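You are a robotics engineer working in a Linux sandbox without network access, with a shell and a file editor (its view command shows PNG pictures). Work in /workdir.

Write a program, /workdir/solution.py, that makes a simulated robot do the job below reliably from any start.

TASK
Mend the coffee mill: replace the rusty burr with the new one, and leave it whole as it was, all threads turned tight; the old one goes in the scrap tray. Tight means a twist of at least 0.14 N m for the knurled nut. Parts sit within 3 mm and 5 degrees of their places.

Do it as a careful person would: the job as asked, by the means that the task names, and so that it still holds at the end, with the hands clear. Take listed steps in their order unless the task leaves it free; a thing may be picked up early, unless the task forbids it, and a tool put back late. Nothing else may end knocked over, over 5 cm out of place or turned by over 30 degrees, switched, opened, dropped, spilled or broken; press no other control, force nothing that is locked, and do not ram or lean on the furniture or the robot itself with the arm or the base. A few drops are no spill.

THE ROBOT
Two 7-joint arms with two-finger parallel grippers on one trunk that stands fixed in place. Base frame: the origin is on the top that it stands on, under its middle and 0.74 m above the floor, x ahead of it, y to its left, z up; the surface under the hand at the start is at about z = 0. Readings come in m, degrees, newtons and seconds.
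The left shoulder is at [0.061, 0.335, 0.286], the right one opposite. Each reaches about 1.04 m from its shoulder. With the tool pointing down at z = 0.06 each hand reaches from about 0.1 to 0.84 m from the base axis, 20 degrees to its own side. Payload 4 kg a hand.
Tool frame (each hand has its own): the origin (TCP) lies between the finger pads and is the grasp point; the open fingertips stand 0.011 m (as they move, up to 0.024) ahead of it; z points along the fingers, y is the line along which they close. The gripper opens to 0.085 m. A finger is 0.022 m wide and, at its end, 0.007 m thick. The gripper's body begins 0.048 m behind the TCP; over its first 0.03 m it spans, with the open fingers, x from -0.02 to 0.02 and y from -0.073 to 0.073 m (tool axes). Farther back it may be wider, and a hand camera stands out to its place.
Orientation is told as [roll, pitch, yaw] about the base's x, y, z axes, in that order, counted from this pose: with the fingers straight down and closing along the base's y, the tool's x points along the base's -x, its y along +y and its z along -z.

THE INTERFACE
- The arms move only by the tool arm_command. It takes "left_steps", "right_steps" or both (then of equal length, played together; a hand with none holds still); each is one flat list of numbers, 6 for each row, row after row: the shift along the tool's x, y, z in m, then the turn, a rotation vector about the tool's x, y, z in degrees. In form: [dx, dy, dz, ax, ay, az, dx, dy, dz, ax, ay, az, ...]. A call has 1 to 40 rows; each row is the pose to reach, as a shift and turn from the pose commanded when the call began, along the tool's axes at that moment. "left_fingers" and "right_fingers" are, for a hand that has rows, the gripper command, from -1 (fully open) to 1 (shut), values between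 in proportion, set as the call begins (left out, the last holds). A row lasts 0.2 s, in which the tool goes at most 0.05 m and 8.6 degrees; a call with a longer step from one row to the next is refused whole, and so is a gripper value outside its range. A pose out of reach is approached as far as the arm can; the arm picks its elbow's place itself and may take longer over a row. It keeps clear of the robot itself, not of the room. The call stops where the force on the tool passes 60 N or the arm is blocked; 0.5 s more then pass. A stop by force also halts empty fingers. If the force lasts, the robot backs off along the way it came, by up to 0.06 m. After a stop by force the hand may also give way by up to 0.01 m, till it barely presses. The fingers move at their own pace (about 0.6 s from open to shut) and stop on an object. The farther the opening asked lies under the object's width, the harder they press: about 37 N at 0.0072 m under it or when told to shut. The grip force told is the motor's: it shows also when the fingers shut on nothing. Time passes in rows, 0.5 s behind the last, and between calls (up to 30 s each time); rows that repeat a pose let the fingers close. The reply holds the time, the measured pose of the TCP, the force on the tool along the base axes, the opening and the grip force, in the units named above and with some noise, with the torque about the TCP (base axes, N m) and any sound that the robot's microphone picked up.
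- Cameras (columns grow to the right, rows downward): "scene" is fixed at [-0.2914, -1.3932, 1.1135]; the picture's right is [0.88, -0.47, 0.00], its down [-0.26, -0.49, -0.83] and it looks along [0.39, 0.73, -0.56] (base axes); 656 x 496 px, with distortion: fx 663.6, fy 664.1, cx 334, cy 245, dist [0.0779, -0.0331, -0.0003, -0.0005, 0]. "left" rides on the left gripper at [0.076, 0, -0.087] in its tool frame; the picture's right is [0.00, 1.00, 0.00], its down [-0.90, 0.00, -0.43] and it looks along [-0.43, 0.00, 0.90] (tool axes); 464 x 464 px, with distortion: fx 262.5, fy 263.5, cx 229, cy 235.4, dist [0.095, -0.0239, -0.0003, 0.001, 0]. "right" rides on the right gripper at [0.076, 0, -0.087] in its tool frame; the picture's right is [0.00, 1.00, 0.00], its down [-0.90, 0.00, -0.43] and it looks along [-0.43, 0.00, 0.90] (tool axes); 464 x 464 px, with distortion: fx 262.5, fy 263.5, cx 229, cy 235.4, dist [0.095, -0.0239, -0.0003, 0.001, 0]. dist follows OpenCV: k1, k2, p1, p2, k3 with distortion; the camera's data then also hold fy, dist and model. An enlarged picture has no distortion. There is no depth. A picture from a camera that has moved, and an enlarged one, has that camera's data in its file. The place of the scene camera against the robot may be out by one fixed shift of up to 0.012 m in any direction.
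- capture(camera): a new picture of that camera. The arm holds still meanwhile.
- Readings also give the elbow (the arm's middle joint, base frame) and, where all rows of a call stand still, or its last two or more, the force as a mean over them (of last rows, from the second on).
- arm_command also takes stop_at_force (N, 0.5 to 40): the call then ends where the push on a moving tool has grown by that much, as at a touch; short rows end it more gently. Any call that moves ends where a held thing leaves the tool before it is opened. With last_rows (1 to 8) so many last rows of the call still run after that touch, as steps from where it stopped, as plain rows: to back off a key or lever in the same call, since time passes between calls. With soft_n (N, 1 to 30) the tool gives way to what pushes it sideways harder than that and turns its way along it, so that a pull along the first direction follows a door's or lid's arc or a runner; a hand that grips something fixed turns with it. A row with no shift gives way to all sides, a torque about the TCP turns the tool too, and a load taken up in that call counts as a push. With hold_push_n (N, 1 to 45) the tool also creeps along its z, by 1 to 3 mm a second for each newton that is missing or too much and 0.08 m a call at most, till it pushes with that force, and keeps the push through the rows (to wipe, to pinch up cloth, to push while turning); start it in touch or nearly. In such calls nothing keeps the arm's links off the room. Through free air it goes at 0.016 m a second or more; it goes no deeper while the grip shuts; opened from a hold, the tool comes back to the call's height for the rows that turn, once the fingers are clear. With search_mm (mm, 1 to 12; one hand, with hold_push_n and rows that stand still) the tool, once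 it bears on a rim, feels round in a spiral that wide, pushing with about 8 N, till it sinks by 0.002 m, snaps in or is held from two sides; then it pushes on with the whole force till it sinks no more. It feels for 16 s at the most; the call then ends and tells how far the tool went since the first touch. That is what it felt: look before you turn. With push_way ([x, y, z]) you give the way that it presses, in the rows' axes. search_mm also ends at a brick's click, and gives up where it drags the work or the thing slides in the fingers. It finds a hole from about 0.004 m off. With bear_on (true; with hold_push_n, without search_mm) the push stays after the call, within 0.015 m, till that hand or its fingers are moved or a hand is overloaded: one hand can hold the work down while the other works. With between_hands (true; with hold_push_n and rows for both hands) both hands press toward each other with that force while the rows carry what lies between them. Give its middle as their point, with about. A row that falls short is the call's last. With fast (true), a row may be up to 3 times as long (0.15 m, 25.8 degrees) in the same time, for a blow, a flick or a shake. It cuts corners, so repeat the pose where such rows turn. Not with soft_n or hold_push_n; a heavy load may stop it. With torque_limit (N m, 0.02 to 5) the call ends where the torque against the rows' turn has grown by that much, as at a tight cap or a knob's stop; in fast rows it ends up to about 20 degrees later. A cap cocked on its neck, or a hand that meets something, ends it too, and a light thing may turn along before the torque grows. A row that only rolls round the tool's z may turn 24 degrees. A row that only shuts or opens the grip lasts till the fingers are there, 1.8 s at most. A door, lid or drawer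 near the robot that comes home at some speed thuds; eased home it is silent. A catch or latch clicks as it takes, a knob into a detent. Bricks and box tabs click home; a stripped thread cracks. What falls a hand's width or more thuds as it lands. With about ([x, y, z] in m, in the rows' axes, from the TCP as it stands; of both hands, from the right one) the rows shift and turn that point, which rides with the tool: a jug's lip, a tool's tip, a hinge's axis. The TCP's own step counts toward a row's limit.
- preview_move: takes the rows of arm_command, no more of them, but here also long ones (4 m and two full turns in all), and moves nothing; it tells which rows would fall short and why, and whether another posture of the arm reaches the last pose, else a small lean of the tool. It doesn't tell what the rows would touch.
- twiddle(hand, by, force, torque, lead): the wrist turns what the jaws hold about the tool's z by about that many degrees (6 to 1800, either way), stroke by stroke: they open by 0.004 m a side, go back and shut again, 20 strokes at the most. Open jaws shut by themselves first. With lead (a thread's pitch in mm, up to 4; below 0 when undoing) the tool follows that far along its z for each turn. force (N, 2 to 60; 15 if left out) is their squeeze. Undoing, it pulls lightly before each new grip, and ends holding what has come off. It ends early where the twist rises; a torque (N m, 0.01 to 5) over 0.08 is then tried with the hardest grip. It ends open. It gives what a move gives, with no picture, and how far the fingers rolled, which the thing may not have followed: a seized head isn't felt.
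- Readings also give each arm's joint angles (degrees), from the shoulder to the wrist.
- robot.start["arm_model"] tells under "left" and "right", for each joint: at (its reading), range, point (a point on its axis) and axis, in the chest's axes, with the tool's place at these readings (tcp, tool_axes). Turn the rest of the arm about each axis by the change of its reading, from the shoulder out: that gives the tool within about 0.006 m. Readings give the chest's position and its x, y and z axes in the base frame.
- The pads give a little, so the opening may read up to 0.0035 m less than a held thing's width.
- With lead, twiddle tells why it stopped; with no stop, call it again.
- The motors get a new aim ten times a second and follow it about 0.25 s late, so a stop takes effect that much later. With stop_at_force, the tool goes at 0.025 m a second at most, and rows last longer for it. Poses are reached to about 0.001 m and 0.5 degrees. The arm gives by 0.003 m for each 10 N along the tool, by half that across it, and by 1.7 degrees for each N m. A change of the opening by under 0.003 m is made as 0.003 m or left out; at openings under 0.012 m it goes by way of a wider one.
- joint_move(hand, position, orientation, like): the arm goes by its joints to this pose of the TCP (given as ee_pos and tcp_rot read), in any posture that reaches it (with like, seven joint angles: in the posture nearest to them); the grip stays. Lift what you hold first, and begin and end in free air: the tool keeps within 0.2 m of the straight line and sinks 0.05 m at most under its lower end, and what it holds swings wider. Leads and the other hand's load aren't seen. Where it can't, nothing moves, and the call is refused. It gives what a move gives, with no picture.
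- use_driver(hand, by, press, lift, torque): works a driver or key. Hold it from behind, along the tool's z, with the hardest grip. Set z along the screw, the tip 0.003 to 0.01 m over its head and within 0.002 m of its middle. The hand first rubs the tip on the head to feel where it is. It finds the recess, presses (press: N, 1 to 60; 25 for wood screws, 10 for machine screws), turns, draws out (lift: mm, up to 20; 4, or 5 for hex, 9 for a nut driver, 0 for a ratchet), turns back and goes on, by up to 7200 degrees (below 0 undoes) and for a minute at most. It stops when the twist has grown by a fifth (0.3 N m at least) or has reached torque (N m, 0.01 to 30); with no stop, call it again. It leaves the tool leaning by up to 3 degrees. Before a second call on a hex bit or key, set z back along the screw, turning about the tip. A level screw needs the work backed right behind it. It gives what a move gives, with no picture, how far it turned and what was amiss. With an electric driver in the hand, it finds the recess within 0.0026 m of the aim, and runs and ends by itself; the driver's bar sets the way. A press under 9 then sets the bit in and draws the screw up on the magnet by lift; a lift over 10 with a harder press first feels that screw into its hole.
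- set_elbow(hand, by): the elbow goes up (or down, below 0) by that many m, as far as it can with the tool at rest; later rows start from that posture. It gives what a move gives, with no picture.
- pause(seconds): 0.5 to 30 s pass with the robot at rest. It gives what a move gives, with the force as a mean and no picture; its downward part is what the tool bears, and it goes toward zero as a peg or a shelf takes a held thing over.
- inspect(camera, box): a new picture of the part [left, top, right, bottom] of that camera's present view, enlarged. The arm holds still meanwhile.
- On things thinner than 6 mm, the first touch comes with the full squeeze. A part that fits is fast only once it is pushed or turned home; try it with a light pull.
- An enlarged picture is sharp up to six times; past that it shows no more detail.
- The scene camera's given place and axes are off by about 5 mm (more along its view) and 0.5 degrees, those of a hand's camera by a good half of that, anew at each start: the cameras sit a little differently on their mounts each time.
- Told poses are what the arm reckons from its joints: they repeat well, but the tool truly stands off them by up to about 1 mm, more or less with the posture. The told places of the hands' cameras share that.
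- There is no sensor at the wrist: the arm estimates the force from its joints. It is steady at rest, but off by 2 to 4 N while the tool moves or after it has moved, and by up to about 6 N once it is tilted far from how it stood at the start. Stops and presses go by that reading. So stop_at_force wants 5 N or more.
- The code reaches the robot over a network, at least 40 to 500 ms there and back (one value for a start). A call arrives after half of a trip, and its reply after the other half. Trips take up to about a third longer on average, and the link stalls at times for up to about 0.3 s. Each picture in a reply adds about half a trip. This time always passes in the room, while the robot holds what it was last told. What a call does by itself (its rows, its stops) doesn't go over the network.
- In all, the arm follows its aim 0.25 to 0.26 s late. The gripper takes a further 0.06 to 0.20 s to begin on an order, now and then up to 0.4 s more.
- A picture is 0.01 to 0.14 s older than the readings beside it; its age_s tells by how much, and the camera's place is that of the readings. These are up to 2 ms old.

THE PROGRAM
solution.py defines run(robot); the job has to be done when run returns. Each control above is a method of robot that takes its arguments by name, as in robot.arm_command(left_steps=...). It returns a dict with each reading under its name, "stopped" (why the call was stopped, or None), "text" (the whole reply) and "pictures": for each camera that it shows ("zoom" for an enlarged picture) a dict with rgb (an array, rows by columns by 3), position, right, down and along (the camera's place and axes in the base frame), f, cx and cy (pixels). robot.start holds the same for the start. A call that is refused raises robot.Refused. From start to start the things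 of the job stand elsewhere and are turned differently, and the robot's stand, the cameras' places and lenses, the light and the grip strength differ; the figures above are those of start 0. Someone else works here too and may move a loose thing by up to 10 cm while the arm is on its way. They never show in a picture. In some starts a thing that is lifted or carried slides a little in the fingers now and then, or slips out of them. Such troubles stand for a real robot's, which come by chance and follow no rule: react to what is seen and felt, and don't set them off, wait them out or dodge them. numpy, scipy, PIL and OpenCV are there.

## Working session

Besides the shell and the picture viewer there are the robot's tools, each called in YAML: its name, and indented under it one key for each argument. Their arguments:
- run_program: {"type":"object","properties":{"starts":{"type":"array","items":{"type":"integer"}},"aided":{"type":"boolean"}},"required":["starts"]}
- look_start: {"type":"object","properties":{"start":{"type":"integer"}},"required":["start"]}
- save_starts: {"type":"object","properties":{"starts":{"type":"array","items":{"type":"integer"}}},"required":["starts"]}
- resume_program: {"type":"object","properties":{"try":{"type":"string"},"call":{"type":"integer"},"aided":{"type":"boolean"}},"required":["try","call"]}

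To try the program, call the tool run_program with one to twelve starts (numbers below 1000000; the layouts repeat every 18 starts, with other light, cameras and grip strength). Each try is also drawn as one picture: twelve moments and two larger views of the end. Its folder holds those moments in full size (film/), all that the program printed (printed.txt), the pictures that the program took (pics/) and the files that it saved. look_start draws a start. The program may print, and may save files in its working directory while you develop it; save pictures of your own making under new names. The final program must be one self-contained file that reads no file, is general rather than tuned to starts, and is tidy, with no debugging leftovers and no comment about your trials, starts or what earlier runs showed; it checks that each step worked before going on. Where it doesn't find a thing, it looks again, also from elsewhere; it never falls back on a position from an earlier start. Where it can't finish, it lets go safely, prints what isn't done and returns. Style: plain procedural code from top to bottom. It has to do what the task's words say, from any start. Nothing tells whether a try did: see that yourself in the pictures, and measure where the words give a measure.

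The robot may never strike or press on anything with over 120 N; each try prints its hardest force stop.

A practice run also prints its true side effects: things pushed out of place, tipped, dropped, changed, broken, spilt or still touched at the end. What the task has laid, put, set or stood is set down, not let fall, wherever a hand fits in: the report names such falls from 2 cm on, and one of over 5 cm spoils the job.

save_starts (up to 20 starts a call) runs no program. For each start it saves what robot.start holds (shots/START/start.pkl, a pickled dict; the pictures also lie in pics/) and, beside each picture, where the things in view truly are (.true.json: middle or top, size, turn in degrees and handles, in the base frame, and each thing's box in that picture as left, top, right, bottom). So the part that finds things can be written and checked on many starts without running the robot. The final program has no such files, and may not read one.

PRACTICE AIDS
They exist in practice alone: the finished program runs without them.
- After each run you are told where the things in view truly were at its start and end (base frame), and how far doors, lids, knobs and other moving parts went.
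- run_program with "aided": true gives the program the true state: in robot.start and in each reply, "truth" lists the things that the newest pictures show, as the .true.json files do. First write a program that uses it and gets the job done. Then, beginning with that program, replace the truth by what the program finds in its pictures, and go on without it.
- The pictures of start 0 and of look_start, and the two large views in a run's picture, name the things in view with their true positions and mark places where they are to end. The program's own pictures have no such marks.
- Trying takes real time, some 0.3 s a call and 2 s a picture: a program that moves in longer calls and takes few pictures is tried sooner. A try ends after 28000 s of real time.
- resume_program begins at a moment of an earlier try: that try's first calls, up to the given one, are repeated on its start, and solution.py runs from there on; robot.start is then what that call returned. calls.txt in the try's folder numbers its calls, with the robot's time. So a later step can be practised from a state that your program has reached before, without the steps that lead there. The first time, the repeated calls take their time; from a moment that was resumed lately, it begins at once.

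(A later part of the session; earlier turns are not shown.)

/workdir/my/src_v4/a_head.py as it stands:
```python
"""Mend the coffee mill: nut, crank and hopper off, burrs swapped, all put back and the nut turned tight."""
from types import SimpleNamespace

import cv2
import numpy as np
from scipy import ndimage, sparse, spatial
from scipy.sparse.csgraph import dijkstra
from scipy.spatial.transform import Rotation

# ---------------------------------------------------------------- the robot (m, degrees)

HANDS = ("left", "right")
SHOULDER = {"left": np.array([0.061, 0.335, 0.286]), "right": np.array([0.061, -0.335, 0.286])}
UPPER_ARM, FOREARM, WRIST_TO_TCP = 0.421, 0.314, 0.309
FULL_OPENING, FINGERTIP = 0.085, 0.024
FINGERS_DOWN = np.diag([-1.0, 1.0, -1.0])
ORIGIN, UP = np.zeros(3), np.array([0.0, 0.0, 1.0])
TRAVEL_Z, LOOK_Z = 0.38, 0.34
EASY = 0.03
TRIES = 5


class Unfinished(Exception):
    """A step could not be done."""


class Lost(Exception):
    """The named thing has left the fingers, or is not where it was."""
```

run_program:
  starts: [36,37,38,39,40,41,42,43,44,45,46,47]
  aided: true

```text
start 36: the program ran to its end; ended at 614 s after 409 calls; force stops 0; side effects: none; picture: runs/049_start36/film.png
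truly, at the start (base frame, m): coffee mill middle [0.306, -0.003, 0.103], turned -112.0 degrees; grounds drawer middle [0.289, 0.004, 0.044], turned -112.0 degrees; new burr middle [0.2, 0.155, 0.041], turned -74.0 degrees; copper hopper middle [0.306, -0.003, 0.144], turned -112.0 degrees; mill crank middle [0.29, -0.043, 0.201], turned -112.0 degrees; knurled nut middle [0.306, -0.003, 0.205], turned -112.0 degrees; rusty burr middle [0.306, -0.003, 0.154], turned -112.0 degrees; handmill scrap top [0.79, -0.13, 0.004], turned -10.0 degrees; stoneware weight middle [0.345, 0.253, 0.013], turned -90.0 degrees; leaflet middle [0.537, -0.244, 0.133], turned -85.0 degrees; screw lid middle [0.255, 0.325, 0.022], turned -90.0 degrees; press grid middle [0.36, 0.34, 0.016], turned -90.0 degrees
truly, at the end (base frame, m): coffee mill middle [0.306, -0.002, 0.103], turned -112.0 degrees; grounds drawer middle [0.29, 0.004, 0.044], turned -112.0 degrees; new burr middle [0.306, -0.002, 0.154], turned -110.0 degrees; copper hopper middle [0.307, -0.001, 0.144], turned -111.0 degrees; mill crank middle [0.29, -0.042, 0.201], turned -111.0 degrees; knurled nut middle [0.306, -0.002, 0.205], turned -99.0 degrees; rusty burr middle [0.79, -0.129, 0.045], turned -102.0 degrees
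The mill is mended; its nut took a twist of 0.30 N m.

start 37: the program ran to its end; ended at 949 s after 548 calls; force stops 0; side effects: none; picture: runs/049_start37/film.png
truly, at the start (base frame, m): coffee mill middle [0.311, 0.001, 0.103], turned -82.0 degrees; grounds drawer middle [0.293, -0.001, 0.044], turned -82.0 degrees; new burr middle [0.24, 0.166, 0.041], turned 53.0 degrees; copper hopper middle [0.311, 0.001, 0.144], turned -82.0 degrees; mill crank middle [0.317, -0.042, 0.201], turned -82.0 degrees; knurled nut middle [0.311, 0.001, 0.205], turned -82.0 degrees; rusty burr middle [0.311, 0.001, 0.154], turned -82.0 degrees; leaflet middle [0.564, -0.207, 0.133], turned -100.0 degrees; stoneware weight middle [0.345, 0.253, 0.013], turned -90.0 degrees; screw lid middle [0.255, 0.325, 0.022], turned -90.0 degrees; press grid middle [0.36, 0.34, 0.016], turned -90.0 degrees
truly, at the end (base frame, m): coffee mill middle [0.311, 0.001, 0.103], turned -82.0 degrees; grounds drawer middle [0.293, -0.001, 0.044], turned -82.0 degrees; new burr middle [0.311, 0.001, 0.154], turned 9.0 degrees; copper hopper middle [0.311, 0.002, 0.144], turned -82.0 degrees; mill crank middle [0.317, -0.042, 0.201], turned -83.0 degrees; knurled nut middle [0.311, 0.001, 0.205], turned -177.0 degrees
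The new burr is not in the fingers; looking for it.
  from [315 145 139] call 191
  search new burr up [357 117   0]  | true 358,116 z[0.0, 0.082] y30.0 t0
The mill is mended; its nut took a twist of 0.25 N m.

start 38: the program ran to its end; ended at 628 s after 401 calls; force stops 0; side effects: none; picture: runs/049_start38/film.png
truly, at the start (base frame, m): coffee mill middle [0.145, 0.098, 0.103], turned -79.0 degrees; grounds drawer middle [0.127, 0.095, 0.044], turned -79.0 degrees; new burr middle [0.312, 0.032, 0.041], turned 2.0 degrees; copper hopper middle [0.145, 0.098, 0.144], turned -79.0 degrees; mill crank middle [0.154, 0.055, 0.201], turned -79.0 degrees; knurled nut middle [0.145, 0.098, 0.205], turned -79.0 degrees; rusty burr middle [0.145, 0.098, 0.154], turned -79.0 degrees; handmill scrap top [0.79, -0.03, 0.004], turned -10.0 degrees; leaflet middle [0.491, -0.152, 0.133], turned -96.0 degrees
truly, at the end (base frame, m): coffee mill middle [0.145, 0.098, 0.103], turned -79.0 degrees; grounds drawer middle [0.127, 0.095, 0.044], turned -79.0 degrees; new burr middle [0.144, 0.098, 0.154], turned 13.0 degrees; copper hopper middle [0.145, 0.098, 0.144], turned -77.0 degrees; mill crank middle [0.154, 0.056, 0.201], turned -78.0 degrees; knurled nut middle [0.145, 0.098, 0.205], turned 155.0 degrees; rusty burr middle [0.79, -0.03, 0.045], turned -98.0 degrees
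The mill is mended; its nut took a twist of 0.19 N m.

start 39: the program ran to its end; ended at 664 s after 389 calls; force stops 0; side effects: none; picture: runs/049_start39/film.png
truly, at the start (base frame, m): coffee mill middle [0.272, -0.058, 0.103], turned -58.0 degrees; grounds drawer middle [0.257, -0.068, 0.044], turned -58.0 degrees; new burr middle [0.18, 0.166, 0.041], turned 15.0 degrees; copper hopper middle [0.272, -0.058, 0.144], turned -58.0 degrees; mill crank middle [0.296, -0.095, 0.201], turned -58.0 degrees; knurled nut middle [0.272, -0.058, 0.205], turned -58.0 degrees; rusty burr middle [0.272, -0.058, 0.154], turned -58.0 degrees; handmill scrap top [0.79, -0.03, 0.004], turned -10.0 degrees; leaflet middle [0.529, -0.084, 0.133], turned -94.0 degrees
truly, at the end (base frame, m): coffee mill middle [0.273, -0.058, 0.103], turned -58.0 degrees; grounds drawer middle [0.257, -0.067, 0.044], turned -58.0 degrees; new burr middle [0.273, -0.058, 0.154], turned 32.0 degrees; copper hopper middle [0.273, -0.058, 0.144], turned -57.0 degrees; mill crank middle [0.295, -0.095, 0.201], turned -60.0 degrees; knurled nut middle [0.273, -0.058, 0.205], turned 145.0 degrees; rusty burr middle [0.79, -0.03, 0.045], turned -39.0 degrees; handmill scrap top [0.79, -0.03, 0.004], turned -10.0 degrees
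The mill is mended; its nut took a twist of 0.25 N m.

start 40: the program ran to its end; ended at 887 s after 449 calls; force stops 0; side effects: none; picture: runs/049_start40/film.png
truly, at the start (base frame, m): coffee mill middle [0.161, 0.084, 0.103], turned -123.0 degrees; grounds drawer middle [0.146, 0.094, 0.044], turned -123.0 degrees; new burr middle [0.299, -0.022, 0.041], turned -102.0 degrees; copper hopper middle [0.161, 0.084, 0.144], turned -123.0 degrees; mill crank middle [0.138, 0.047, 0.201], turned -123.0 degrees; knurled nut middle [0.161, 0.084, 0.205], turned -123.0 degrees; rusty burr middle [0.161, 0.084, 0.154], turned -123.0 degrees; handmill scrap top [0.79, -0.03, 0.004], turned -10.0 degrees; leaflet middle [0.471, -0.127, 0.133], turned -90.0 degrees; stoneware weight middle [0.345, 0.353, 0.013], turned -90.0 degrees; screw lid middle [0.255, 0.425, 0.022], turned -90.0 degrees
truly, at the end (base frame, m): coffee mill middle [0.161, 0.085, 0.103], turned -123.0 degrees; grounds drawer middle [0.146, 0.094, 0.044], turned -123.0 degrees; new burr middle [0.162, 0.085, 0.154], turned -122.0 degrees; copper hopper middle [0.162, 0.085, 0.144], turned -122.0 degrees; mill crank middle [0.138, 0.048, 0.201], turned -123.0 degrees; knurled nut middle [0.161, 0.085, 0.205], turned 33.0 degrees; rusty burr middle [0.789, -0.031, 0.045], turned -143.0 degrees; handmill scrap top [0.79, -0.03, 0.004], turned -10.0 degrees
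The mill is mended; its nut took a twist of 0.30 N m.

start 41: the program ran to its end; ended at 767 s after 384 calls; force stops 0; side effects: none; picture: runs/049_start41/film.png
truly, at the start (base frame, m): coffee mill middle [0.626, 0.467, 0.103], turned 153.0 degrees; grounds drawer middle [0.634, 0.483, 0.044], turned 153.0 degrees; new burr middle [0.791, 0.491, 0.041], turned 40.0 degrees; copper hopper middle [0.626, 0.467, 0.144], turned 153.0 degrees; mill crank middle [0.587, 0.487, 0.201], turned 153.0 degrees; knurled nut middle [0.626, 0.467, 0.205], turned 153.0 degrees; rusty burr middle [0.626, 0.467, 0.154], turned 153.0 degrees; handmill scrap top [0.233, 0.064, 0.004], turned -145.0 degrees; orange t-shirt middle [0.512, -0.168, 0.036], its own corners (two of the hem, then the upper outer ends) [[0.459, -0.227, 0.005], [0.505, -0.171, 0.005], [0.616, -0.203, 0.005], [0.419, -0.153, 0.005]], the middle of its top edge [0.588, -0.125, 0.009], 20% lying open; leaflet middle [0.363, 0.237, 0.133], turned 140.0 degrees; enamel basin middle [0.516, -0.177, 0.04], turned -45.0 degrees; red mailer left lid wing middle [0.573, -0.486, 0.002], turned to 0.0 degrees (shut 90.0, open 0.0); red mailer left back ear middle [0.507, -0.542, 0.002], turned to 0.0 degrees (shut 90.0, open 0.0)
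truly, at the end (base frame, m): coffee mill middle [0.626, 0.467, 0.103], turned 153.0 degrees; grounds drawer middle [0.634, 0.483, 0.044], turned 153.0 degrees; new burr middle [0.626, 0.467, 0.154], turned 63.0 degrees; copper hopper middle [0.626, 0.467, 0.144], turned 153.0 degrees; mill crank middle [0.588, 0.488, 0.201], turned 151.0 degrees; knurled nut middle [0.626, 0.467, 0.205], turned 46.0 degrees; rusty burr middle [0.233, 0.064, 0.045], turned 144.0 degrees
truly, parts that move: red mailer left lid wing turns from 90 (shut) to 0 (open) degrees: 0 at the start, 0 to 0 on the way, 0 at the end; red mailer left back ear turns from 90 (shut) to 0 (open) degrees: 0 at the start, 0 to 0 on the way, 0 at the end
The mill is mended; its nut took a twist of 0.32 N m.

start 42: the program ran to its end; ended at 764 s after 464 calls; force stops 0; side effects: none; picture: runs/049_start42/film.png
truly, at the start (base frame, m): coffee mill middle [0.202, -0.056, 0.103], turned -93.0 degrees; grounds drawer middle [0.184, -0.055, 0.044], turned -93.0 degrees; new burr middle [0.196, 0.175, 0.041], turned 7.0 degrees; copper hopper middle [0.202, -0.056, 0.144], turned -93.0 degrees; mill crank middle [0.199, -0.1, 0.201], turned -93.0 degrees; knurled nut middle [0.202, -0.056, 0.205], turned -93.0 degrees; rusty burr middle [0.202, -0.056, 0.154], turned -93.0 degrees; leaflet middle [0.566, -0.067, 0.133], turned -97.0 degrees
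truly, at the end (base frame, m): coffee mill middle [0.202, -0.056, 0.103], turned -93.0 degrees; grounds drawer middle [0.184, -0.055, 0.044], turned -93.0 degrees; new burr middle [0.202, -0.056, 0.154], turned -3.0 degrees; copper hopper middle [0.202, -0.056, 0.144], turned -98.0 degrees; mill crank middle [0.199, -0.099, 0.201], turned -95.0 degrees; knurled nut middle [0.202, -0.056, 0.205], turned 51.0 degrees
The hopper is not in the fingers; looking for it.
  from [234 132  40] call 251
  search hopper up [229 129   0]  | true 229,129 z[0.0, 0.063] y-25.0 t0
The mill is mended; its nut took a twist of 0.30 N m.

start 43: the program ran to its end; ended at 1127 s after 563 calls; force stops 0; side effects: none; picture: runs/049_start43/film.png
truly, at the start (base frame, m): coffee mill middle [0.631, 0.506, 0.103], turned 107.0 degrees; grounds drawer middle [0.648, 0.512, 0.044], turned 107.0 degrees; new burr middle [0.843, 0.411, 0.041], turned 134.0 degrees; copper hopper middle [0.631, 0.506, 0.144], turned 107.0 degrees; mill crank middle [0.618, 0.548, 0.201], turned 107.0 degrees; knurled nut middle [0.631, 0.506, 0.205], turned 107.0 degrees; rusty burr middle [0.631, 0.506, 0.154], turned 107.0 degrees; handmill scrap top [0.269, 0.099, 0.004], turned -145.0 degrees; leaflet middle [0.349, 0.402, 0.133], turned 134.0 degrees; scrap tray middle [0.269, 0.099, 0.014], turned -145.0 degrees; orange t-shirt middle [0.547, -0.133, 0.036], its own corners (two of the hem, then the upper outer ends) [[0.494, -0.192, 0.005], [0.54, -0.135, 0.005], [0.651, -0.167, 0.005], [0.454, -0.117, 0.005]], the middle of its top edge [0.623, -0.09, 0.009], 20% lying open; enamel basin middle [0.552, -0.141, 0.04], turned -45.0 degrees
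truly, at the end (base frame, m): coffee mill middle [0.631, 0.506, 0.103], turned 107.0 degrees; grounds drawer middle [0.648, 0.512, 0.044], turned 107.0 degrees; new burr middle [0.631, 0.507, 0.154], turned 107.0 degrees; copper hopper middle [0.631, 0.507, 0.144], turned 104.0 degrees; mill crank middle [0.62, 0.549, 0.201], turned 106.0 degrees; knurled nut middle [0.631, 0.506, 0.205], turned -1.0 degrees
The hopper is not in the fingers; looking for it.
  from [633 509 230] call 147
  search hopper up [632 507 113]  | true 631,506 z[0.113, 0.176] y96.0 t0
The rusty burr is not in the fingers; looking for it.
  from [408 100  43] call 196
  search rusty burr up [477 112   0]  | true 478,111 z[0.0, 0.082] y93.0 t0
The mill is mended; its nut took a twist of 0.22 N m.

start 44: the program ran to its end; ended at 836 s after 517 calls; force stops 0; side effects: none; picture: runs/049_start44/film.png
truly, at the start (base frame, m): coffee mill middle [0.183, -0.076, 0.103], turned -143.0 degrees; grounds drawer middle [0.172, -0.062, 0.044], turned -143.0 degrees; new burr middle [0.067, 0.101, 0.041], turned 81.0 degrees; copper hopper middle [0.183, -0.076, 0.144], turned -143.0 degrees; mill crank middle [0.147, -0.102, 0.201], turned -143.0 degrees; knurled nut middle [0.183, -0.076, 0.205], turned -143.0 degrees; rusty burr middle [0.183, -0.076, 0.154], turned -143.0 degrees; handmill scrap top [0.74, -0.08, 0.004], turned -10.0 degrees; leaflet middle [0.42, -0.152, 0.133], turned -82.0 degrees
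truly, at the end (base frame, m): coffee mill middle [0.183, -0.076, 0.103], turned -143.0 degrees; grounds drawer middle [0.172, -0.062, 0.044], turned -143.0 degrees; new burr middle [0.183, -0.076, 0.154], turned 127.0 degrees; copper hopper middle [0.182, -0.075, 0.144], turned -144.0 degrees; mill crank middle [0.147, -0.101, 0.201], turned -145.0 degrees; knurled nut middle [0.183, -0.076, 0.205], turned 102.0 degrees
The mill is mended; its nut took a twist of 0.23 N m.

start 45: the program ran to its end; ended at 739 s after 458 calls; force stops 0; side effects: none; picture: runs/049_start45/film.png
truly, at the start (base frame, m): coffee mill middle [0.231, -0.046, 0.103], turned -133.0 degrees; grounds drawer middle [0.218, -0.034, 0.044], turned -133.0 degrees; new burr middle [0.128, 0.125, 0.041], turned -48.0 degrees; copper hopper middle [0.231, -0.046, 0.144], turned -133.0 degrees; mill crank middle [0.201, -0.078, 0.201], turned -133.0 degrees; knurled nut middle [0.231, -0.046, 0.205], turned -133.0 degrees; rusty burr middle [0.231, -0.046, 0.154], turned -133.0 degrees; leaflet middle [0.508, -0.171, 0.133], turned -89.0 degrees; stoneware weight middle [0.295, 0.303, 0.013], turned -90.0 degrees
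truly, at the end (base frame, m): coffee mill middle [0.231, -0.046, 0.103], turned -133.0 degrees; grounds drawer middle [0.218, -0.034, 0.044], turned -133.0 degrees; new burr middle [0.231, -0.046, 0.154], turned -41.0 degrees; copper hopper middle [0.23, -0.047, 0.144], turned -131.0 degrees; mill crank middle [0.201, -0.078, 0.201], turned -133.0 degrees; knurled nut middle [0.231, -0.046, 0.205], turned -108.0 degrees
The mill is mended; its nut took a twist of 0.35 N m.

start 46: the program ran to its end; ended at 1156 s after 909 calls; force stops 0; side effects: none; picture: runs/049_start46/film.png
truly, at the start (base frame, m): coffee mill middle [0.243, -0.079, 0.103], turned -32.0 degrees; grounds drawer middle [0.234, -0.095, 0.044], turned -32.0 degrees; new burr middle [0.22, 0.124, 0.041], turned -139.0 degrees; copper hopper middle [0.243, -0.079, 0.144], turned -32.0 degrees; mill crank middle [0.281, -0.103, 0.201], turned -32.0 degrees; knurled nut middle [0.243, -0.079, 0.205], turned -32.0 degrees; rusty burr middle [0.244, -0.079, 0.154], turned -32.0 degrees; leaflet middle [0.579, -0.168, 0.133], turned -95.0 degrees; stoneware weight middle [0.345, 0.253, 0.013], turned -90.0 degrees
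truly, at the end (base frame, m): coffee mill middle [0.243, -0.079, 0.103], turned -33.0 degrees; grounds drawer middle [0.234, -0.094, 0.044], turned -33.0 degrees; new burr middle [0.243, -0.078, 0.154], turned -122.0 degrees; copper hopper middle [0.244, -0.078, 0.144], turned -30.0 degrees; mill crank middle [0.279, -0.103, 0.201], turned -34.0 degrees; knurled nut middle [0.243, -0.079, 0.205], turned 137.0 degrees
The mill is mended; its nut took a twist of 0.17 N m.

start 47: the program ran to its end; ended at 652 s after 400 calls; force stops 0; side effects: none; picture: runs/049_start47/film.png
truly, at the start (base frame, m): coffee mill middle [0.643, 0.433, 0.103], turned 144.0 degrees; grounds drawer middle [0.654, 0.447, 0.044], turned 144.0 degrees; new burr middle [0.812, 0.235, 0.041], turned -164.0 degrees; copper hopper middle [0.643, 0.433, 0.144], turned 144.0 degrees; mill crank middle [0.608, 0.459, 0.201], turned 144.0 degrees; knurled nut middle [0.643, 0.433, 0.205], turned 144.0 degrees; rusty burr middle [0.643, 0.433, 0.154], turned 144.0 degrees; handmill scrap top [0.233, 0.064, 0.004], turned -145.0 degrees; leaflet middle [0.32, 0.353, 0.133], turned 140.0 degrees; scrap tray middle [0.233, 0.064, 0.014], turned -145.0 degrees; orange t-shirt middle [0.512, -0.168, 0.036], its own corners (two of the hem, then the upper outer ends) [[0.459, -0.227, 0.005], [0.505, -0.171, 0.005], [0.616, -0.203, 0.005], [0.419, -0.153, 0.005]], the middle of its top edge [0.588, -0.125, 0.009], 20% lying open
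truly, at the end (base frame, m): coffee mill middle [0.643, 0.433, 0.103], turned 144.0 degrees; grounds drawer middle [0.654, 0.447, 0.044], turned 144.0 degrees; new burr middle [0.644, 0.432, 0.154], turned -127.0 degrees; copper hopper middle [0.643, 0.433, 0.144], turned 145.0 degrees; mill crank middle [0.609, 0.459, 0.201], turned 142.0 degrees; knurled nut middle [0.643, 0.433, 0.205], turned -64.0 degrees; rusty burr middle [0.232, 0.064, 0.045], turned 136.0 degrees; handmill scrap top [0.233, 0.064, 0.004], turned -145.0 degrees
The mill is mended; its nut took a twist of 0.26 N m.
```

```bash
cd /workdir; for d in runs/049*; do echo -n "${d:9}: "; awk '/> do_up_nut/{f=1} f' $d/trace.txt | grep 'stroke\|mean_twist' | sed -e 's/.*mean_twist.*-> \([-0-9.]*\) .* g\([0-9.]*\) .*/\1(\2)/; s/.*stroke.*-> None.*/./; s/.*stroke.*-> stopped.*/S/' | tr '\n' ' '; echo; done; awk '/> do_up_nut/{f=1} f' runs/049_start46/trace.txt | sed -n '9,22p' | cut -c1-260
```

```text
start36: . . . . . . . . . S 0.3450(33.6) 0.2985(33.2) 
start37: . . . . . . . . . S 0.2000(41.0) 0.1620(41.1) S 0.2510(41.0) 0.2540(41.2) 
start38: . . . . . . . . . S 0.1420(30.7) 0.1900(30.7) 
start39: . . . . . . . . . S 0.1540(36.1) 0.2485(35.3) 
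start40: . . . . . . . . . S 0.2625(38.6) 0.3035(38.4) 
start41: . . . . . . . . . S 0.2960(35.4) 0.3205(35.2) 
start42: . . . . . . . . . S 0.2130(37.1) 0.3005(36.8) 
start43: . . . . . . . . S 0.0705(38.1) S 0.0580(37.4) S 0.1465(37.6) 0.2190(38.2) 
start44: . . . . . . . . . S 0.0420(37.5) S 0.2315(38.1) 0.2315(37.6) 
start45: . . . . . . . . . S 0.0210(40.2) S 0.3395(39.7) 0.3475(39.8) 
start46: . . . . . . . . . S -0.0210(33.8) S 0.1620(34.0) 0.1545(33.7) S 0.2020(34.0) 0.1670(33.8) S 0.1760(34.0) 0.0970(33.4) S 0.1555(33.5) 0.1520(34.5) S 0.2040(33.8) 0.1485(34.5) S 0.1650(33.3) 0.1405(34.5) S 0.1915(33.3) 0.1510(33.6) S 0.0910(33.4) S 0.1570(33.5) 0.1580(34.0) S 0.1280(33.6) S 0.1255(33.7) S 0.1455(33.7) 0.1730(33.7) 
start47: . . . . . . . . . S 0.0110(34.5) S 0.2305(34.5) 0.2625(34.9) 
    . stroke [-220] -> None  t=554.2 r T(244.3,-80.0,223.2 y124 l0.5) F[1.9, -7.7, -0.9] o0.0279 g33.8 el0.70 
    . stroke [-220] -> None  t=566.9 r T(243.7,-79.5,222.3 y124 l0.2) F[2.2, -5.3, 1.0] o0.0267 g33.0 el0.70 
      stop: stopped in row 3 (right hand): the torque grew by the amount asked; the commanded pose is now the measured one
    . stroke [-220] -> stopped in row 3 (right hand): the torque grew by the amount asked; the commanded pose is now the measured one  t=575.7 r T(243.1,-78.8,223.3 y-37 l0.6) F[1.7, -0.3, 1.2] o0.0279 g33.6 el0.69 
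    . mean_twist [] -> -0.0210  t=596.5 r T(244.8,-78.8,223.0 y-155 l0.2) F[4.9, -2.8, 0.4] o0.0279 g33.8 el0.70 
      stop: stopped in row 9 (right hand): the torque grew by the amount asked; the commanded pose is now the measured one
    . stroke [-220] -> stopped in row 9 (right hand): the torque grew by the amount asked; the commanded pose is now the measured one  t=605.0 r T(243.5,-79.3,222.6 y-106 l0.4) F[1.5, 1.4, 1.2] o0.0267 g33.7 el0.70 
    . mean_twist [] -> 0.1620  t=625.8 r T(243.9,-79.2,222.5 y-155 l0.1) F[5.1, -1.4, 1.9] o0.0276 g34.0 el0.70 
    . mean_twist [] -> 0.1545  t=647.4 r T(243.5,-79.1,222.4 y-155 l0.4) F[4.1, -2.7, 0.5] o0.0276 g33.7 el0.70 
      stop: stopped in row 2 (right hand): the torque grew by the amount asked; the commanded pose is now the measured one
    . stroke [-220] -> stopped in row 2 (right hand): the torque grew by the amount asked; the commanded pose is now the measured one  t=655.0 r T(243.1,-79.1,221.0 y-29 l0.3) F[0.9, 0.0, 0.4] o0.0273 g34.1 el0.69 
    . mean_twist [] -> 0.2020  t=677.1 r T(243.8,-79.0,221.8 y-155 l0.4) F[4.5, -1.8, -0.5] o0.0276 g34.0 el0.70 
    . mean_twist [] -> 0.1670  t=698.0 r T(243.4,-79.2,222.4 y-154 l0.1) F[4.9, -2.1, 0.9] o0.0276 g33.8 el0.70 
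      stop: stopped in row 2 (right hand): the torque grew by the amount asked; the commanded pose is now the measured one
```

```bash
cd /workdir && ls && wc -l src/*.py && cat build.sh && cat src/a_head.py src/b_motion.py
```

```text
body.py
build.sh
cal.py
data.py
dv.py
ed.py
geo.py
lib_dev.py
mont.py
my
pics
runs
shots
solution.py
src
start0
t1.py
t10.py
t11.py
t12.py
t13.py
t14.py
t15.py
t16.py
t17.py
t18.py
t19.py
t2.py
t20.py
t21.py
t22.py
t3.py
t4.py
t5.py
t6.py
t7.py
t8.py
t9.py
tr.sh
   30 src/a_head.py
  229 src/b_motion.py
  185 src/c_vision.py
  197 src/d_things.py
  218 src/e_room.py
  220 src/f_look.py
  270 src/g_steps.py
  159 src/h_fallen.py
  157 src/k_job.py
  144 src/z_dev.py
 1809 total
#!/bin/bash
# ./build.sh | ./build.sh final | ./build.sh 'RESUME=(run,call,lambda S:S[k:])'
cd /workdir
if [ "$1" = final ]; then cat src/[a-y]_*.py > solution.py; else cat src/[a-z]_*.py > solution.py; 
python - "$1" <<'PY'
import sys,os
a=sys.argv[1]
if os.path.isfile(a): a=open(a).read()
s=open('solution.py').read(); open('solution.py','w').write(s.replace('#RESUME_HERE',a))
PY
fi
python -c "import ast;ast.parse(open('solution.py').read())" && wc -l solution.py
"""Mend the coffee mill: nut, crank and hopper off, burrs swapped, all put back and the nut turned tight."""
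from collections import Counter
from types import SimpleNamespace

import cv2
import numpy as np
from scipy import ndimage, sparse, spatial
from scipy.sparse.csgraph import dijkstra
from scipy.spatial.transform import Rotation

# ---------------------------------------------------------------- the robot (m, degrees)

HANDS = ("left", "right")
SHOULDER = {"left": np.array([0.061, 0.335, 0.286]), "right": np.array([0.061, -0.335, 0.286])}
UPPER_ARM, FOREARM, WRIST_TO_TCP = 0.421, 0.314, 0.309
FULL_OPENING, FINGERTIP = 0.085, 0.024
FINGERS_DOWN = np.diag([-1.0, 1.0, -1.0])
ORIGIN, UP = np.zeros(3), np.array([0.0, 0.0, 1.0])
TRAVEL_Z, LOOK_Z = 0.38, 0.34
EASY = 0.03
TRIES = 5


class Unfinished(Exception):
    """A step could not be done."""


class Lost(Exception):
    """The named thing has left the fingers, or is not where it was."""


# ---------------------------------------------------------------- poses
# A pose is a pair of place and axes. Most of these functions also take whole arrays of poses.

def length(vectors):
    return np.linalg.norm(vectors, axis=-1)


def turned(rotvec):
    rotvec = np.array(rotvec, float)
    return Rotation.from_rotvec(rotvec.reshape(-1, 3), degrees=True).as_matrix().reshape(rotvec.shape + (3,))


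def rotvec_of(matrix):
    return Rotation.from_matrix(matrix).as_rotvec(degrees=True)


def heading(angle):
    return np.stack([np.cos(np.radians(angle)), np.sin(np.radians(angle)), 0.0 * angle], -1)


def wrapped(angle, period=360.0):
    return (angle + period / 2) % period - period / 2


def at(place, z):
    return np.array([place[0], place[1], z])


def apart(place, other):
    return length((place - other)[..., :2])


def upright(place, yaw):
    return np.array(place, float), turned(np.multiply.outer(yaw, UP))


def yaw_of(thing):
    return np.degrees(np.arctan2(thing[1][..., 1, 0], thing[1][..., 0, 0]))


def tilt_of(thing):
    """The angle between a pose's z and the vertical, whichever way it points."""
    return np.degrees(np.arccos(np.minimum(np.abs(thing[1][..., 2, 2]), 1)))


def angle_between(one, other):
    return np.degrees(np.arccos(np.clip((np.sum(one[1] * other[1], (-2, -1)) - 1) / 2, -1, 1)))


def joined(frame, inner):
    """A pose told in a frame, as seen from outside of that frame."""
    return frame[0] + (frame[1] @ inner[0][..., None])[..., 0], frame[1] @ inner[1]


def inverse(frame):
    return -frame[1].T @ frame[0], frame[1].T


def spun(thing, angle):
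    return joined(thing, upright(ORIGIN, angle))


def raised(thing, height):
    return thing[0] + height * UP, thing[1]


def backed(tool, distance):
    return tool[0] - distance * tool[1][..., 2], tool[1]


def stacked(poses):
    return np.array([place for place, _ in poses]), np.array([axes for _, axes in poses])


def azimuth(hand, place):
    return np.degrees(np.arctan2(place[..., 1] - SHOULDER[hand][1], place[..., 0] - SHOULDER[hand][0]))


def tool_axes(yaw, lean=ORIGIN):
    """Fingers down, turned by yaw about the vertical and then leant by a level rotation vector."""
    return turned(lean) @ turned(np.multiply.outer(yaw, UP)) @ FINGERS_DOWN


def yaw_and_lean(axes):
    pivot = np.cross(-UP, axes[..., 2])
    lean = pivot * (np.degrees(np.arctan2(length(pivot), -axes[..., 2, 2])) / (length(pivot) + 1e-9))[..., None]
    level = turned(-lean) @ axes
    return np.degrees(np.arctan2(-level[..., 1, 0], -level[..., 0, 0])), lean


def wrist_turn(hand, place, axes):
    """The tool's yaw against the arm's plane: 180 has the camera outside, 0 and 360 are past the wrist's end."""
    return (yaw_and_lean(axes)[0] - azimuth(hand, place - WRIST_TO_TCP * axes[..., 2])) % 360


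def arm_points(hand, place, axes):
    """Elbow and wrist of the arm with its elbow up."""
    shoulder, wrist = SHOULDER[hand], place - WRIST_TO_TCP * axes[..., 2]
    span = length(wrist - shoulder)[..., None]
    along = (wrist - shoulder) / span
    across = UP - along * along[..., 2:]
    foot = np.clip((UPPER_ARM ** 2 - FOREARM ** 2 + span ** 2) / (2 * span), 0, UPPER_ARM)
    return shoulder + foot * along + np.sqrt(UPPER_ARM ** 2 - foot ** 2) * across / length(across)[..., None], wrist


def overreach(hand, place, axes):
    """How far (m) a pose lies outside of what the arm reaches with ease; below 0 inside."""
    elbow, wrist = arm_points(hand, place, axes)
    span = length(wrist - SHOULDER[hand])
    bend = np.degrees(np.arccos(np.clip(np.sum((wrist - elbow) * axes[..., 2], -1) / length(wrist - elbow), -1, 1)))
    return np.max([span - 0.710, 0.265 - span, 0.17 - apart(wrist, SHOULDER[hand]), (bend - 108) * 0.004], 0)


def eased(hand, place, axes):
    """The same axes, leant from or to the shoulder just as far as the place asks for."""
    leant = turned(np.outer(sorted(range(-30, 51, 2), key=abs), heading(azimuth(hand, place) - 90))) @ axes
    return leant[np.maximum(overreach(hand, place, leant), 0).argmin()]


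def above(hand, tool):
    """A pose high above a tool pose, leaning little, so that the camera sees what is below."""
    yaw, lean = yaw_and_lean(tool[1])
    place = at(tool[0], LOOK_Z)
    return place, eased(hand, place, tool_axes(yaw, lean * min(1, 16 / (length(lean) + 1e-9))))


def coordinates(hand, tool):
    """Place, yaw and lean of a tool pose in one row; between two such rows the wrist stays within its range."""
    yaw, lean = yaw_and_lean(tool[1])
    middle = azimuth(hand, tool[0] - WRIST_TO_TCP * tool[1][:, 2]) + 180
    return np.r_[tool[0], middle + wrapped(yaw - middle), lean]


def tool_at(rows):
    return rows[..., :3], tool_axes(rows[..., 3], rows[..., 4:])


def path_between(hand, start, goal, step=0.045, turn=8.0):
    """Poses on a straight line."""
    first, last = coordinates(hand, start), coordinates(hand, goal)
    count = int(max(length((last - first)[:3]) / step, length((last - first)[3:]) / turn)) + 1
    return [tool_at(row) for row in np.linspace(first, last, count + 1)[1:]]


# ---------------------------------------------------------------- moves

def pose(job, hand):
    turn = Rotation.from_euler("xyz", job.reply[hand + "_tcp_rot"], degrees=True).as_matrix()
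    return np.array(job.reply[hand + "_ee_pos"]), turn @ FINGERS_DOWN


def opening(job):
    return job.reply[job.hand + "_opening"]


def held_pose(job):
    return joined(pose(job, job.hand), inverse(job.grip))


def outcome(job):
    """Why the last move stopped early, or None. Raises Lost if the fingers have lost their part."""
    name = job.held
    if name and (opening(job) < 0.002 or "left the tool" in str(job.reply["stopped"])):
        job.things[name], job.held = held_pose(job), None
        raise Lost(name)
    return job.reply["stopped"]


def play(job, hand, path, gap=None, **options):
    """Take the hand through a list of poses. Returns why the robot stopped early, or None."""
    if gap is not None:
        options[hand + "_fingers"] = float(np.clip(1 - 2 * gap / FULL_OPENING, -1, 1))
    for first in range(0, len(path), 40):
        place, axes = pose(job, hand)
        rows = [np.r_[(aim[0] - place) @ axes, rotvec_of(axes.T @ aim[1])] for aim in path[first:first + 40]]
        job.reply = job.robot.arm_command(**{hand + "_steps": np.ravel(rows).tolist()}, **options)
        if job.reply["stopped"]:
            break
    return outcome(job)


def move(job, hand, place, axes=None, step=0.045, turn=8.0, wait=0, rest=0, **options):
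    """A straight move, with rows at rest before (for the fingers) and after it."""
    start = pose(job, hand)
    path = path_between(hand, start, (place, start[1] if axes is None else axes), step, turn)
    return play(job, hand, [start] * wait + path + path[-1:] * rest, **options)


def swing(job, hand, place, axes):
    """Through free air by the joints, ending with the elbow up and the arm in one upright plane."""
    elbow, wrist = arm_points(hand, place, axes)
    bearing = azimuth(hand, wrist)
    slopes = [np.degrees(np.arctan2(link @ heading(bearing), link[2]))
              for link in (elbow - SHOULDER[hand], wrist - elbow, axes[:, 2])]
    mirror = 1 if hand == "right" else -1
    joints = [mirror * bearing, slopes[0], 0, slopes[1] - slopes[0], 0, (slopes[2] - slopes[1]) % 360,
              mirror * (wrist_turn(hand, place, axes) - 180)]
    angles = Rotation.from_matrix(axes @ FINGERS_DOWN).as_euler("xyz", degrees=True)
    try:
        job.reply = job.robot.joint_move(hand=hand, position=place.tolist(), orientation=angles.tolist(),
                                         like=[float(joint) for joint in joints])
    except job.robot.Refused:
        return move(job, hand, place, axes)
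    return outcome(job)


def go_over(job, hand, place, axes, height):
    """Up, across above everything, and down to the pose. Returns why the robot stopped early, or None."""
    start, start_axes = pose(job, hand)
    stopped = None
    if start[2] < height - 0.01:
        stopped = move(job, hand, at(start, height), eased(hand, at(start, height), start_axes))
    high = at(place, max(place[2], height))
    stopped = stopped or swing(job, hand, high, eased(hand, high, axes))
    if place[2] < height:
        stopped = stopped or move(job, hand, place, axes)
    return stopped


def has_arrived(job, hand, place, stopped):
    return not stopped and length(pose(job, hand)[0] - place) < 0.02


def travel(job, hand, place, axes, height=TRAVEL_Z):
    """Take the empty hand to a pose, with a second try if it falls short."""
    if not any(has_arrived(job, hand, place, go_over(job, hand, place, axes, height + more)) for more in (0, 0.08)):
        raise Unfinished(f"the {hand} hand did not get to {np.round(place, 3)}")
```

```bash
cd /workdir && cat src/g_steps.py
```

```text
# ---------------------------------------------------------------- taking and placing

FINGER_PLAY = 0.018


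def set_fingers(job, gap):
    play(job, job.hand, [pose(job, job.hand)], gap=gap)


def squeeze(job, name):
    """Grip as hard as the fingers can. Returns whether they then read the part's width."""
    set_fingers(job, 0.0)
    return abs(opening(job) - job.kinds[name].width) < 0.003


def rise(job, height, step=0.02, **options):
    return move(job, job.hand, *raised(pose(job, job.hand), height), step=step, **options)


def lower(job, tool, step=0.005):
    """Gently down to a pose, unless the hand is held up twice at one height. Returns the height that is left."""
    for _ in range(TRIES):
        before = pose(job, job.hand)[0][2]
        if not move(job, job.hand, *tool, step=step, stop_at_force=8) or before - pose(job, job.hand)[0][2] < 0.002:
            break
    return pose(job, job.hand)[0][2] - tool[0][2]


def reach_for(job, name):
    """Bring the open fingers close to a part, looking on the way. Returns False if it has moved."""
    hand = job.hand
    travel(job, hand, *above(hand, joined(job.things[name], job.grip)))
    job.glance = snapshot(job, hand)
    if not find(job, name):
        return False
    move(job, hand, *backed(joined(job.things[name], job.grip), 0.08), gap=job.kinds[name].width + FINGER_PLAY, rest=1)
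    return not is_upright(job, name) or find(job, name)


def draw_back(job, width):
    """Open the fingers round a part so wide, and draw them off it."""
    set_fingers(job, width + FINGER_PLAY)
    move(job, job.hand, *backed(pose(job, job.hand), 0.075), step=0.02)


def grasp(job, name, targets=None):
    """Close the fingers on a part where it stands, so that it can go to one of the targets."""
    for _ in range(TRIES):
        margin, hand, job.grip = best_grip(job, name, targets)
        if margin < -0.012:
            break
        take_turn(job, hand)
        if not reach_for(job, name):
            continue
        tool = joined(job.things[name], job.grip)
        move(job, hand, *backed(tool, 0.045))
        if lower(job, tool) < 0.003 and squeeze(job, name):
            job.held = name
            return
        draw_back(job, job.kinds[name].width)
        job.failed_grips.append(tool)
        if not is_upright(job, name):
            break
    raise Lost(name)


def hold_fit(view, kind, grip):
    """The pose of a held part against where it should be, and the share of its edges found; it may have slid."""
    slack = (0.003, 0.003, 0.003, 3, 3, 3 if kind.symmetry else 0.01)
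    starts = [upright(side * grip[1][:, 0] - drop * UP, 0) for drop in (0, 0.003, 0.006, 0.01) for side in (0, -0.003, 0.003)]
    fits = [fitted([view], kind.edges, start, slack, (0.002, 0.0012, 0.0008)) for start in starts]
    return max(fits, key=lambda fit: fit[1] - 10 * length(fit[0][0]))


def check_hold(job):
    """See how the part sits in the fingers now. Returns whether it is still held about as it was taken."""
    if not is_upright(job, job.held):
        return True
    kind, expected = job.kinds[job.held], held_pose(job)
    view = seen_from(expected, close_up(job, job.hand, kind.edges, expected, 0.008))
    thing, share = hold_fit(view, kind, job.grip)
    if share > FOUND and (length(thing[0]) > 0.0025 or tilt_of(thing) > 4):
        job.grip = joined(inverse(thing), job.grip)
    return share > FOUND


def lift(job):
    """Draw the held part straight up into free air, and farther if it has slid down in the fingers."""
    place = job.things[job.held][0]
    rise(job, clear_height(place), step=0.01)
    job.mounted.discard(job.held)
    job.done.discard(job.held)
    sag = 0.02 if not check_hold(job) else place[2] + clear_height(place) - held_pose(job)[0][2]
    if sag > 0.003:
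        rise(job, sag)


def carry(job, thing):
    """Bring the held part to a pose. Returns whether it got there."""
    place, axes = joined(thing, job.grip)
    goal = place, eased(job.hand, place, axes)
    way = low_way(job, goal)
    stopped = play(job, job.hand, way) if way else go_over(job, job.hand, *goal, TRAVEL_Z)
    return has_arrived(job, job.hand, place, stopped)


def carry_to_table(job, poses, cost, height=CARRY_HEIGHT):
    """Bring the held part above the best of some poses on the table that it gets to, and return that pose."""
    for _ in range(TRIES):
        margin, target = best_of(job, poses, cost)
        if margin < -0.005:
            break
        if carry(job, raised(target, height)):
            return target
        cost = cost + (apart(poses[0], target[0]) < 0.08)
    raise Unfinished(f"there is no free place for the {job.held}")


def release(job, height):
    """Let go of the held part, whose foot is at that height."""
    name, thing = job.held, held_pose(job)
    job.things[name], job.held = upright(at(thing[0], height), yaw_of(thing)), None
    draw_back(job, job.kinds[name].width)


def set_down(job, target):
    """Stand the held part at a pose below the hand, and see that it stands. Returns False if something is in the way."""
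    name = job.held
    check_hold(job)
    move(job, job.hand, *joined(raised(target, 0.015), job.grip), step=0.02)
    if lower(job, joined(raised(target, -0.003), job.grip), step=0.003) > 0.014:
        rise(job, CARRY_HEIGHT)
        return False
    release(job, target[0][2])
    find(job, name)
    return True


def park(job):
    """Stand the held part on the bare table near the mill."""
    for _ in range(TRIES):
        target = carry_to_table(job, *parking_places(job, job.held, job.things["mill"][0]))
        if set_down(job, target):
            return
        job.bare &= apart(CHART, target[0]) > 0.05
    raise Unfinished(f"the {job.held} could not be set down")


def take_off(job, name):
    """Take a part from where it is and stand it aside."""
    if name == "nut" and name in job.mounted:
        undo_nut(job)
    else:
        grasp(job, name)
    lift(job)
    park(job)
    job.kinds[name] = KINDS[name]


def slide_home(job, tool):
    """Lower the held part to a tool pose, feeling round wherever it catches."""
    for _ in range(3):
        if lower(job, raised(tool, -0.001), step=0.004) < 0.003:
            break
        here = pose(job, job.hand)
        play(job, job.hand, [here] * 3, hold_push_n=8, search_mm=3, push_way=(-here[1][2]).tolist())
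        tool = at(pose(job, job.hand)[0], tool[0][2]), tool[1]


def put_on(job, symmetry, home):
    """Set the held part on the mill, with its foot at the height home. Returns whether that worked;
    a part that is held askew or does not go on is stood on the table, to be taken anew."""
    name, kind, misses = job.held, KINDS[job.held], 0
    for _ in range(TRIES):
        seat = best_of(job, turns_of(seat_of(job, name), symmetry))[1]
        if not (carry(job, raised(seat, SPINDLE_TOP + 0.045 - kind.seat)) and find(job, "mill")):
            continue
        if misses > 1 or not (check_hold(job) or check_hold(job)):
            break
        seat = best_of(job, turns_of(seat_of(job, name), symmetry))[1]
        if name == "crank":
            seat = spun(seat, wrapped(yaw_of(job.things["new burr"]) - yaw_of(seat), 90))
        tool = joined((at(seat[0], home), seat[1]), job.grip)
        move(job, job.hand, *raised(tool, SPINDLE_TOP + 0.006 - home), step=0.02, rest=1)
        slide_home(job, tool)
        check_hold(job)
        if held_pose(job)[0][2] < home + 0.003:
            job.mounted.add(name)
            return True
        rise(job, clear_height(held_pose(job)[0]), step=0.01)
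        misses += 1
    park(job)
    return False


# ---------------------------------------------------------------- the nut

STROKE, ROLL_STEP = 220, 13
NUT_GRIP = 0.002 + FINGERTIP


def roll(job, angle, wait=0, **options):
    """Turn the hand about its own axis alone; an angle above 0 is counterclockwise from above."""
    tool = pose(job, job.hand)
    angles = np.linspace(0, angle, int(abs(angle) / ROLL_STEP) + 2)[1:]
    return play(job, job.hand, [tool] * wait + [spun(tool, -part) for part in angles], **options)


def take_nut(job, turn):
    """Grip the nut on the spindle anew, with the wrist turned from its middle."""
    roll(job, 180 + turn - wrist_turn(job.hand, *pose(job, job.hand)), wait=3, gap=NUT.width + 0.012)
    axis = at(job.things["mill"][0], NUT.seat + THREAD_PITCH * np.clip(job.nut_turns, 0, THREAD_TURNS) + NUT_GRIP)
    move(job, job.hand, axis, tool_axes(azimuth(job.hand, axis) + 180 + turn))
    if not squeeze(job, "nut"):
        raise Lost("nut")


def stroke(job, angle, **options):
    """One stroke on the nut; an angle above 0 undoes it. Counts the turns that the nut is from its seat."""
    take_nut(job, -angle / 2)
    before = wrist_turn(job.hand, *pose(job, job.hand))
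    stopped = roll(job, angle, **options)
    job.nut_turns += (wrist_turn(job.hand, *pose(job, job.hand)) - before) / 360
    return stopped


def mean_twist(job):
    """Turn the nut on in small steps; once it is home the pads slide round it. Returns the mean twist that takes."""
    take_nut(job, 30)
    twists = []
    for _ in range(20):
        roll(job, -3)
        twists.append(job.reply[job.hand + "_wrist_torque"][2])
    return np.mean(twists)


def undo_nut(job):
    """Unscrew the nut; ends holding it just clear of the spindle."""
    grasp(job, "nut")
    for spare in (0.4, 1.6, 2.8, 4.0):
        job.held = None
        while job.nut_turns < THREAD_TURNS + spare:
            if stroke(job, STROKE):
                raise Unfinished("the nut does not turn")
        job.held, job.things["nut"], start = "nut", held_pose(job), pose(job, job.hand)
        rise(job, 0.007, step=0.002, rest=2)
        pull = -job.reply[job.hand + "_contact_force"][2]
        check_hold(job)
        if pull < 7 and held_pose(job)[0][2] > SPINDLE_TOP - 0.001:
            return
        lower(job, start, step=0.002)
    raise Unfinished("the nut does not come off")


def do_up_nut(job):
    """Screw the nut down its thread and tight. Returns the twist that it took."""
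    job.held, job.nut_turns = None, min(job.nut_turns, THREAD_TURNS)
    for _ in range(24):
        if job.nut_turns > THREAD_TURNS - 1.5:
            stopped = stroke(job, -STROKE, hold_push_n=5)
        else:
            stopped = stroke(job, -STROKE, **({"torque_limit": 0.2} if job.nut_turns < 1.5 else {}))
        if (stopped or job.nut_turns < 0) and mean_twist(job) > TIGHT:
            twist = mean_twist(job)
            if twist > TIGHT + 0.03:
                job.nut_turns, job.things["nut"] = 0.0, seat_of(job, "nut")
                draw_back(job, NUT.width)
                return twist
    raise Unfinished("the nut did not get tight")
```

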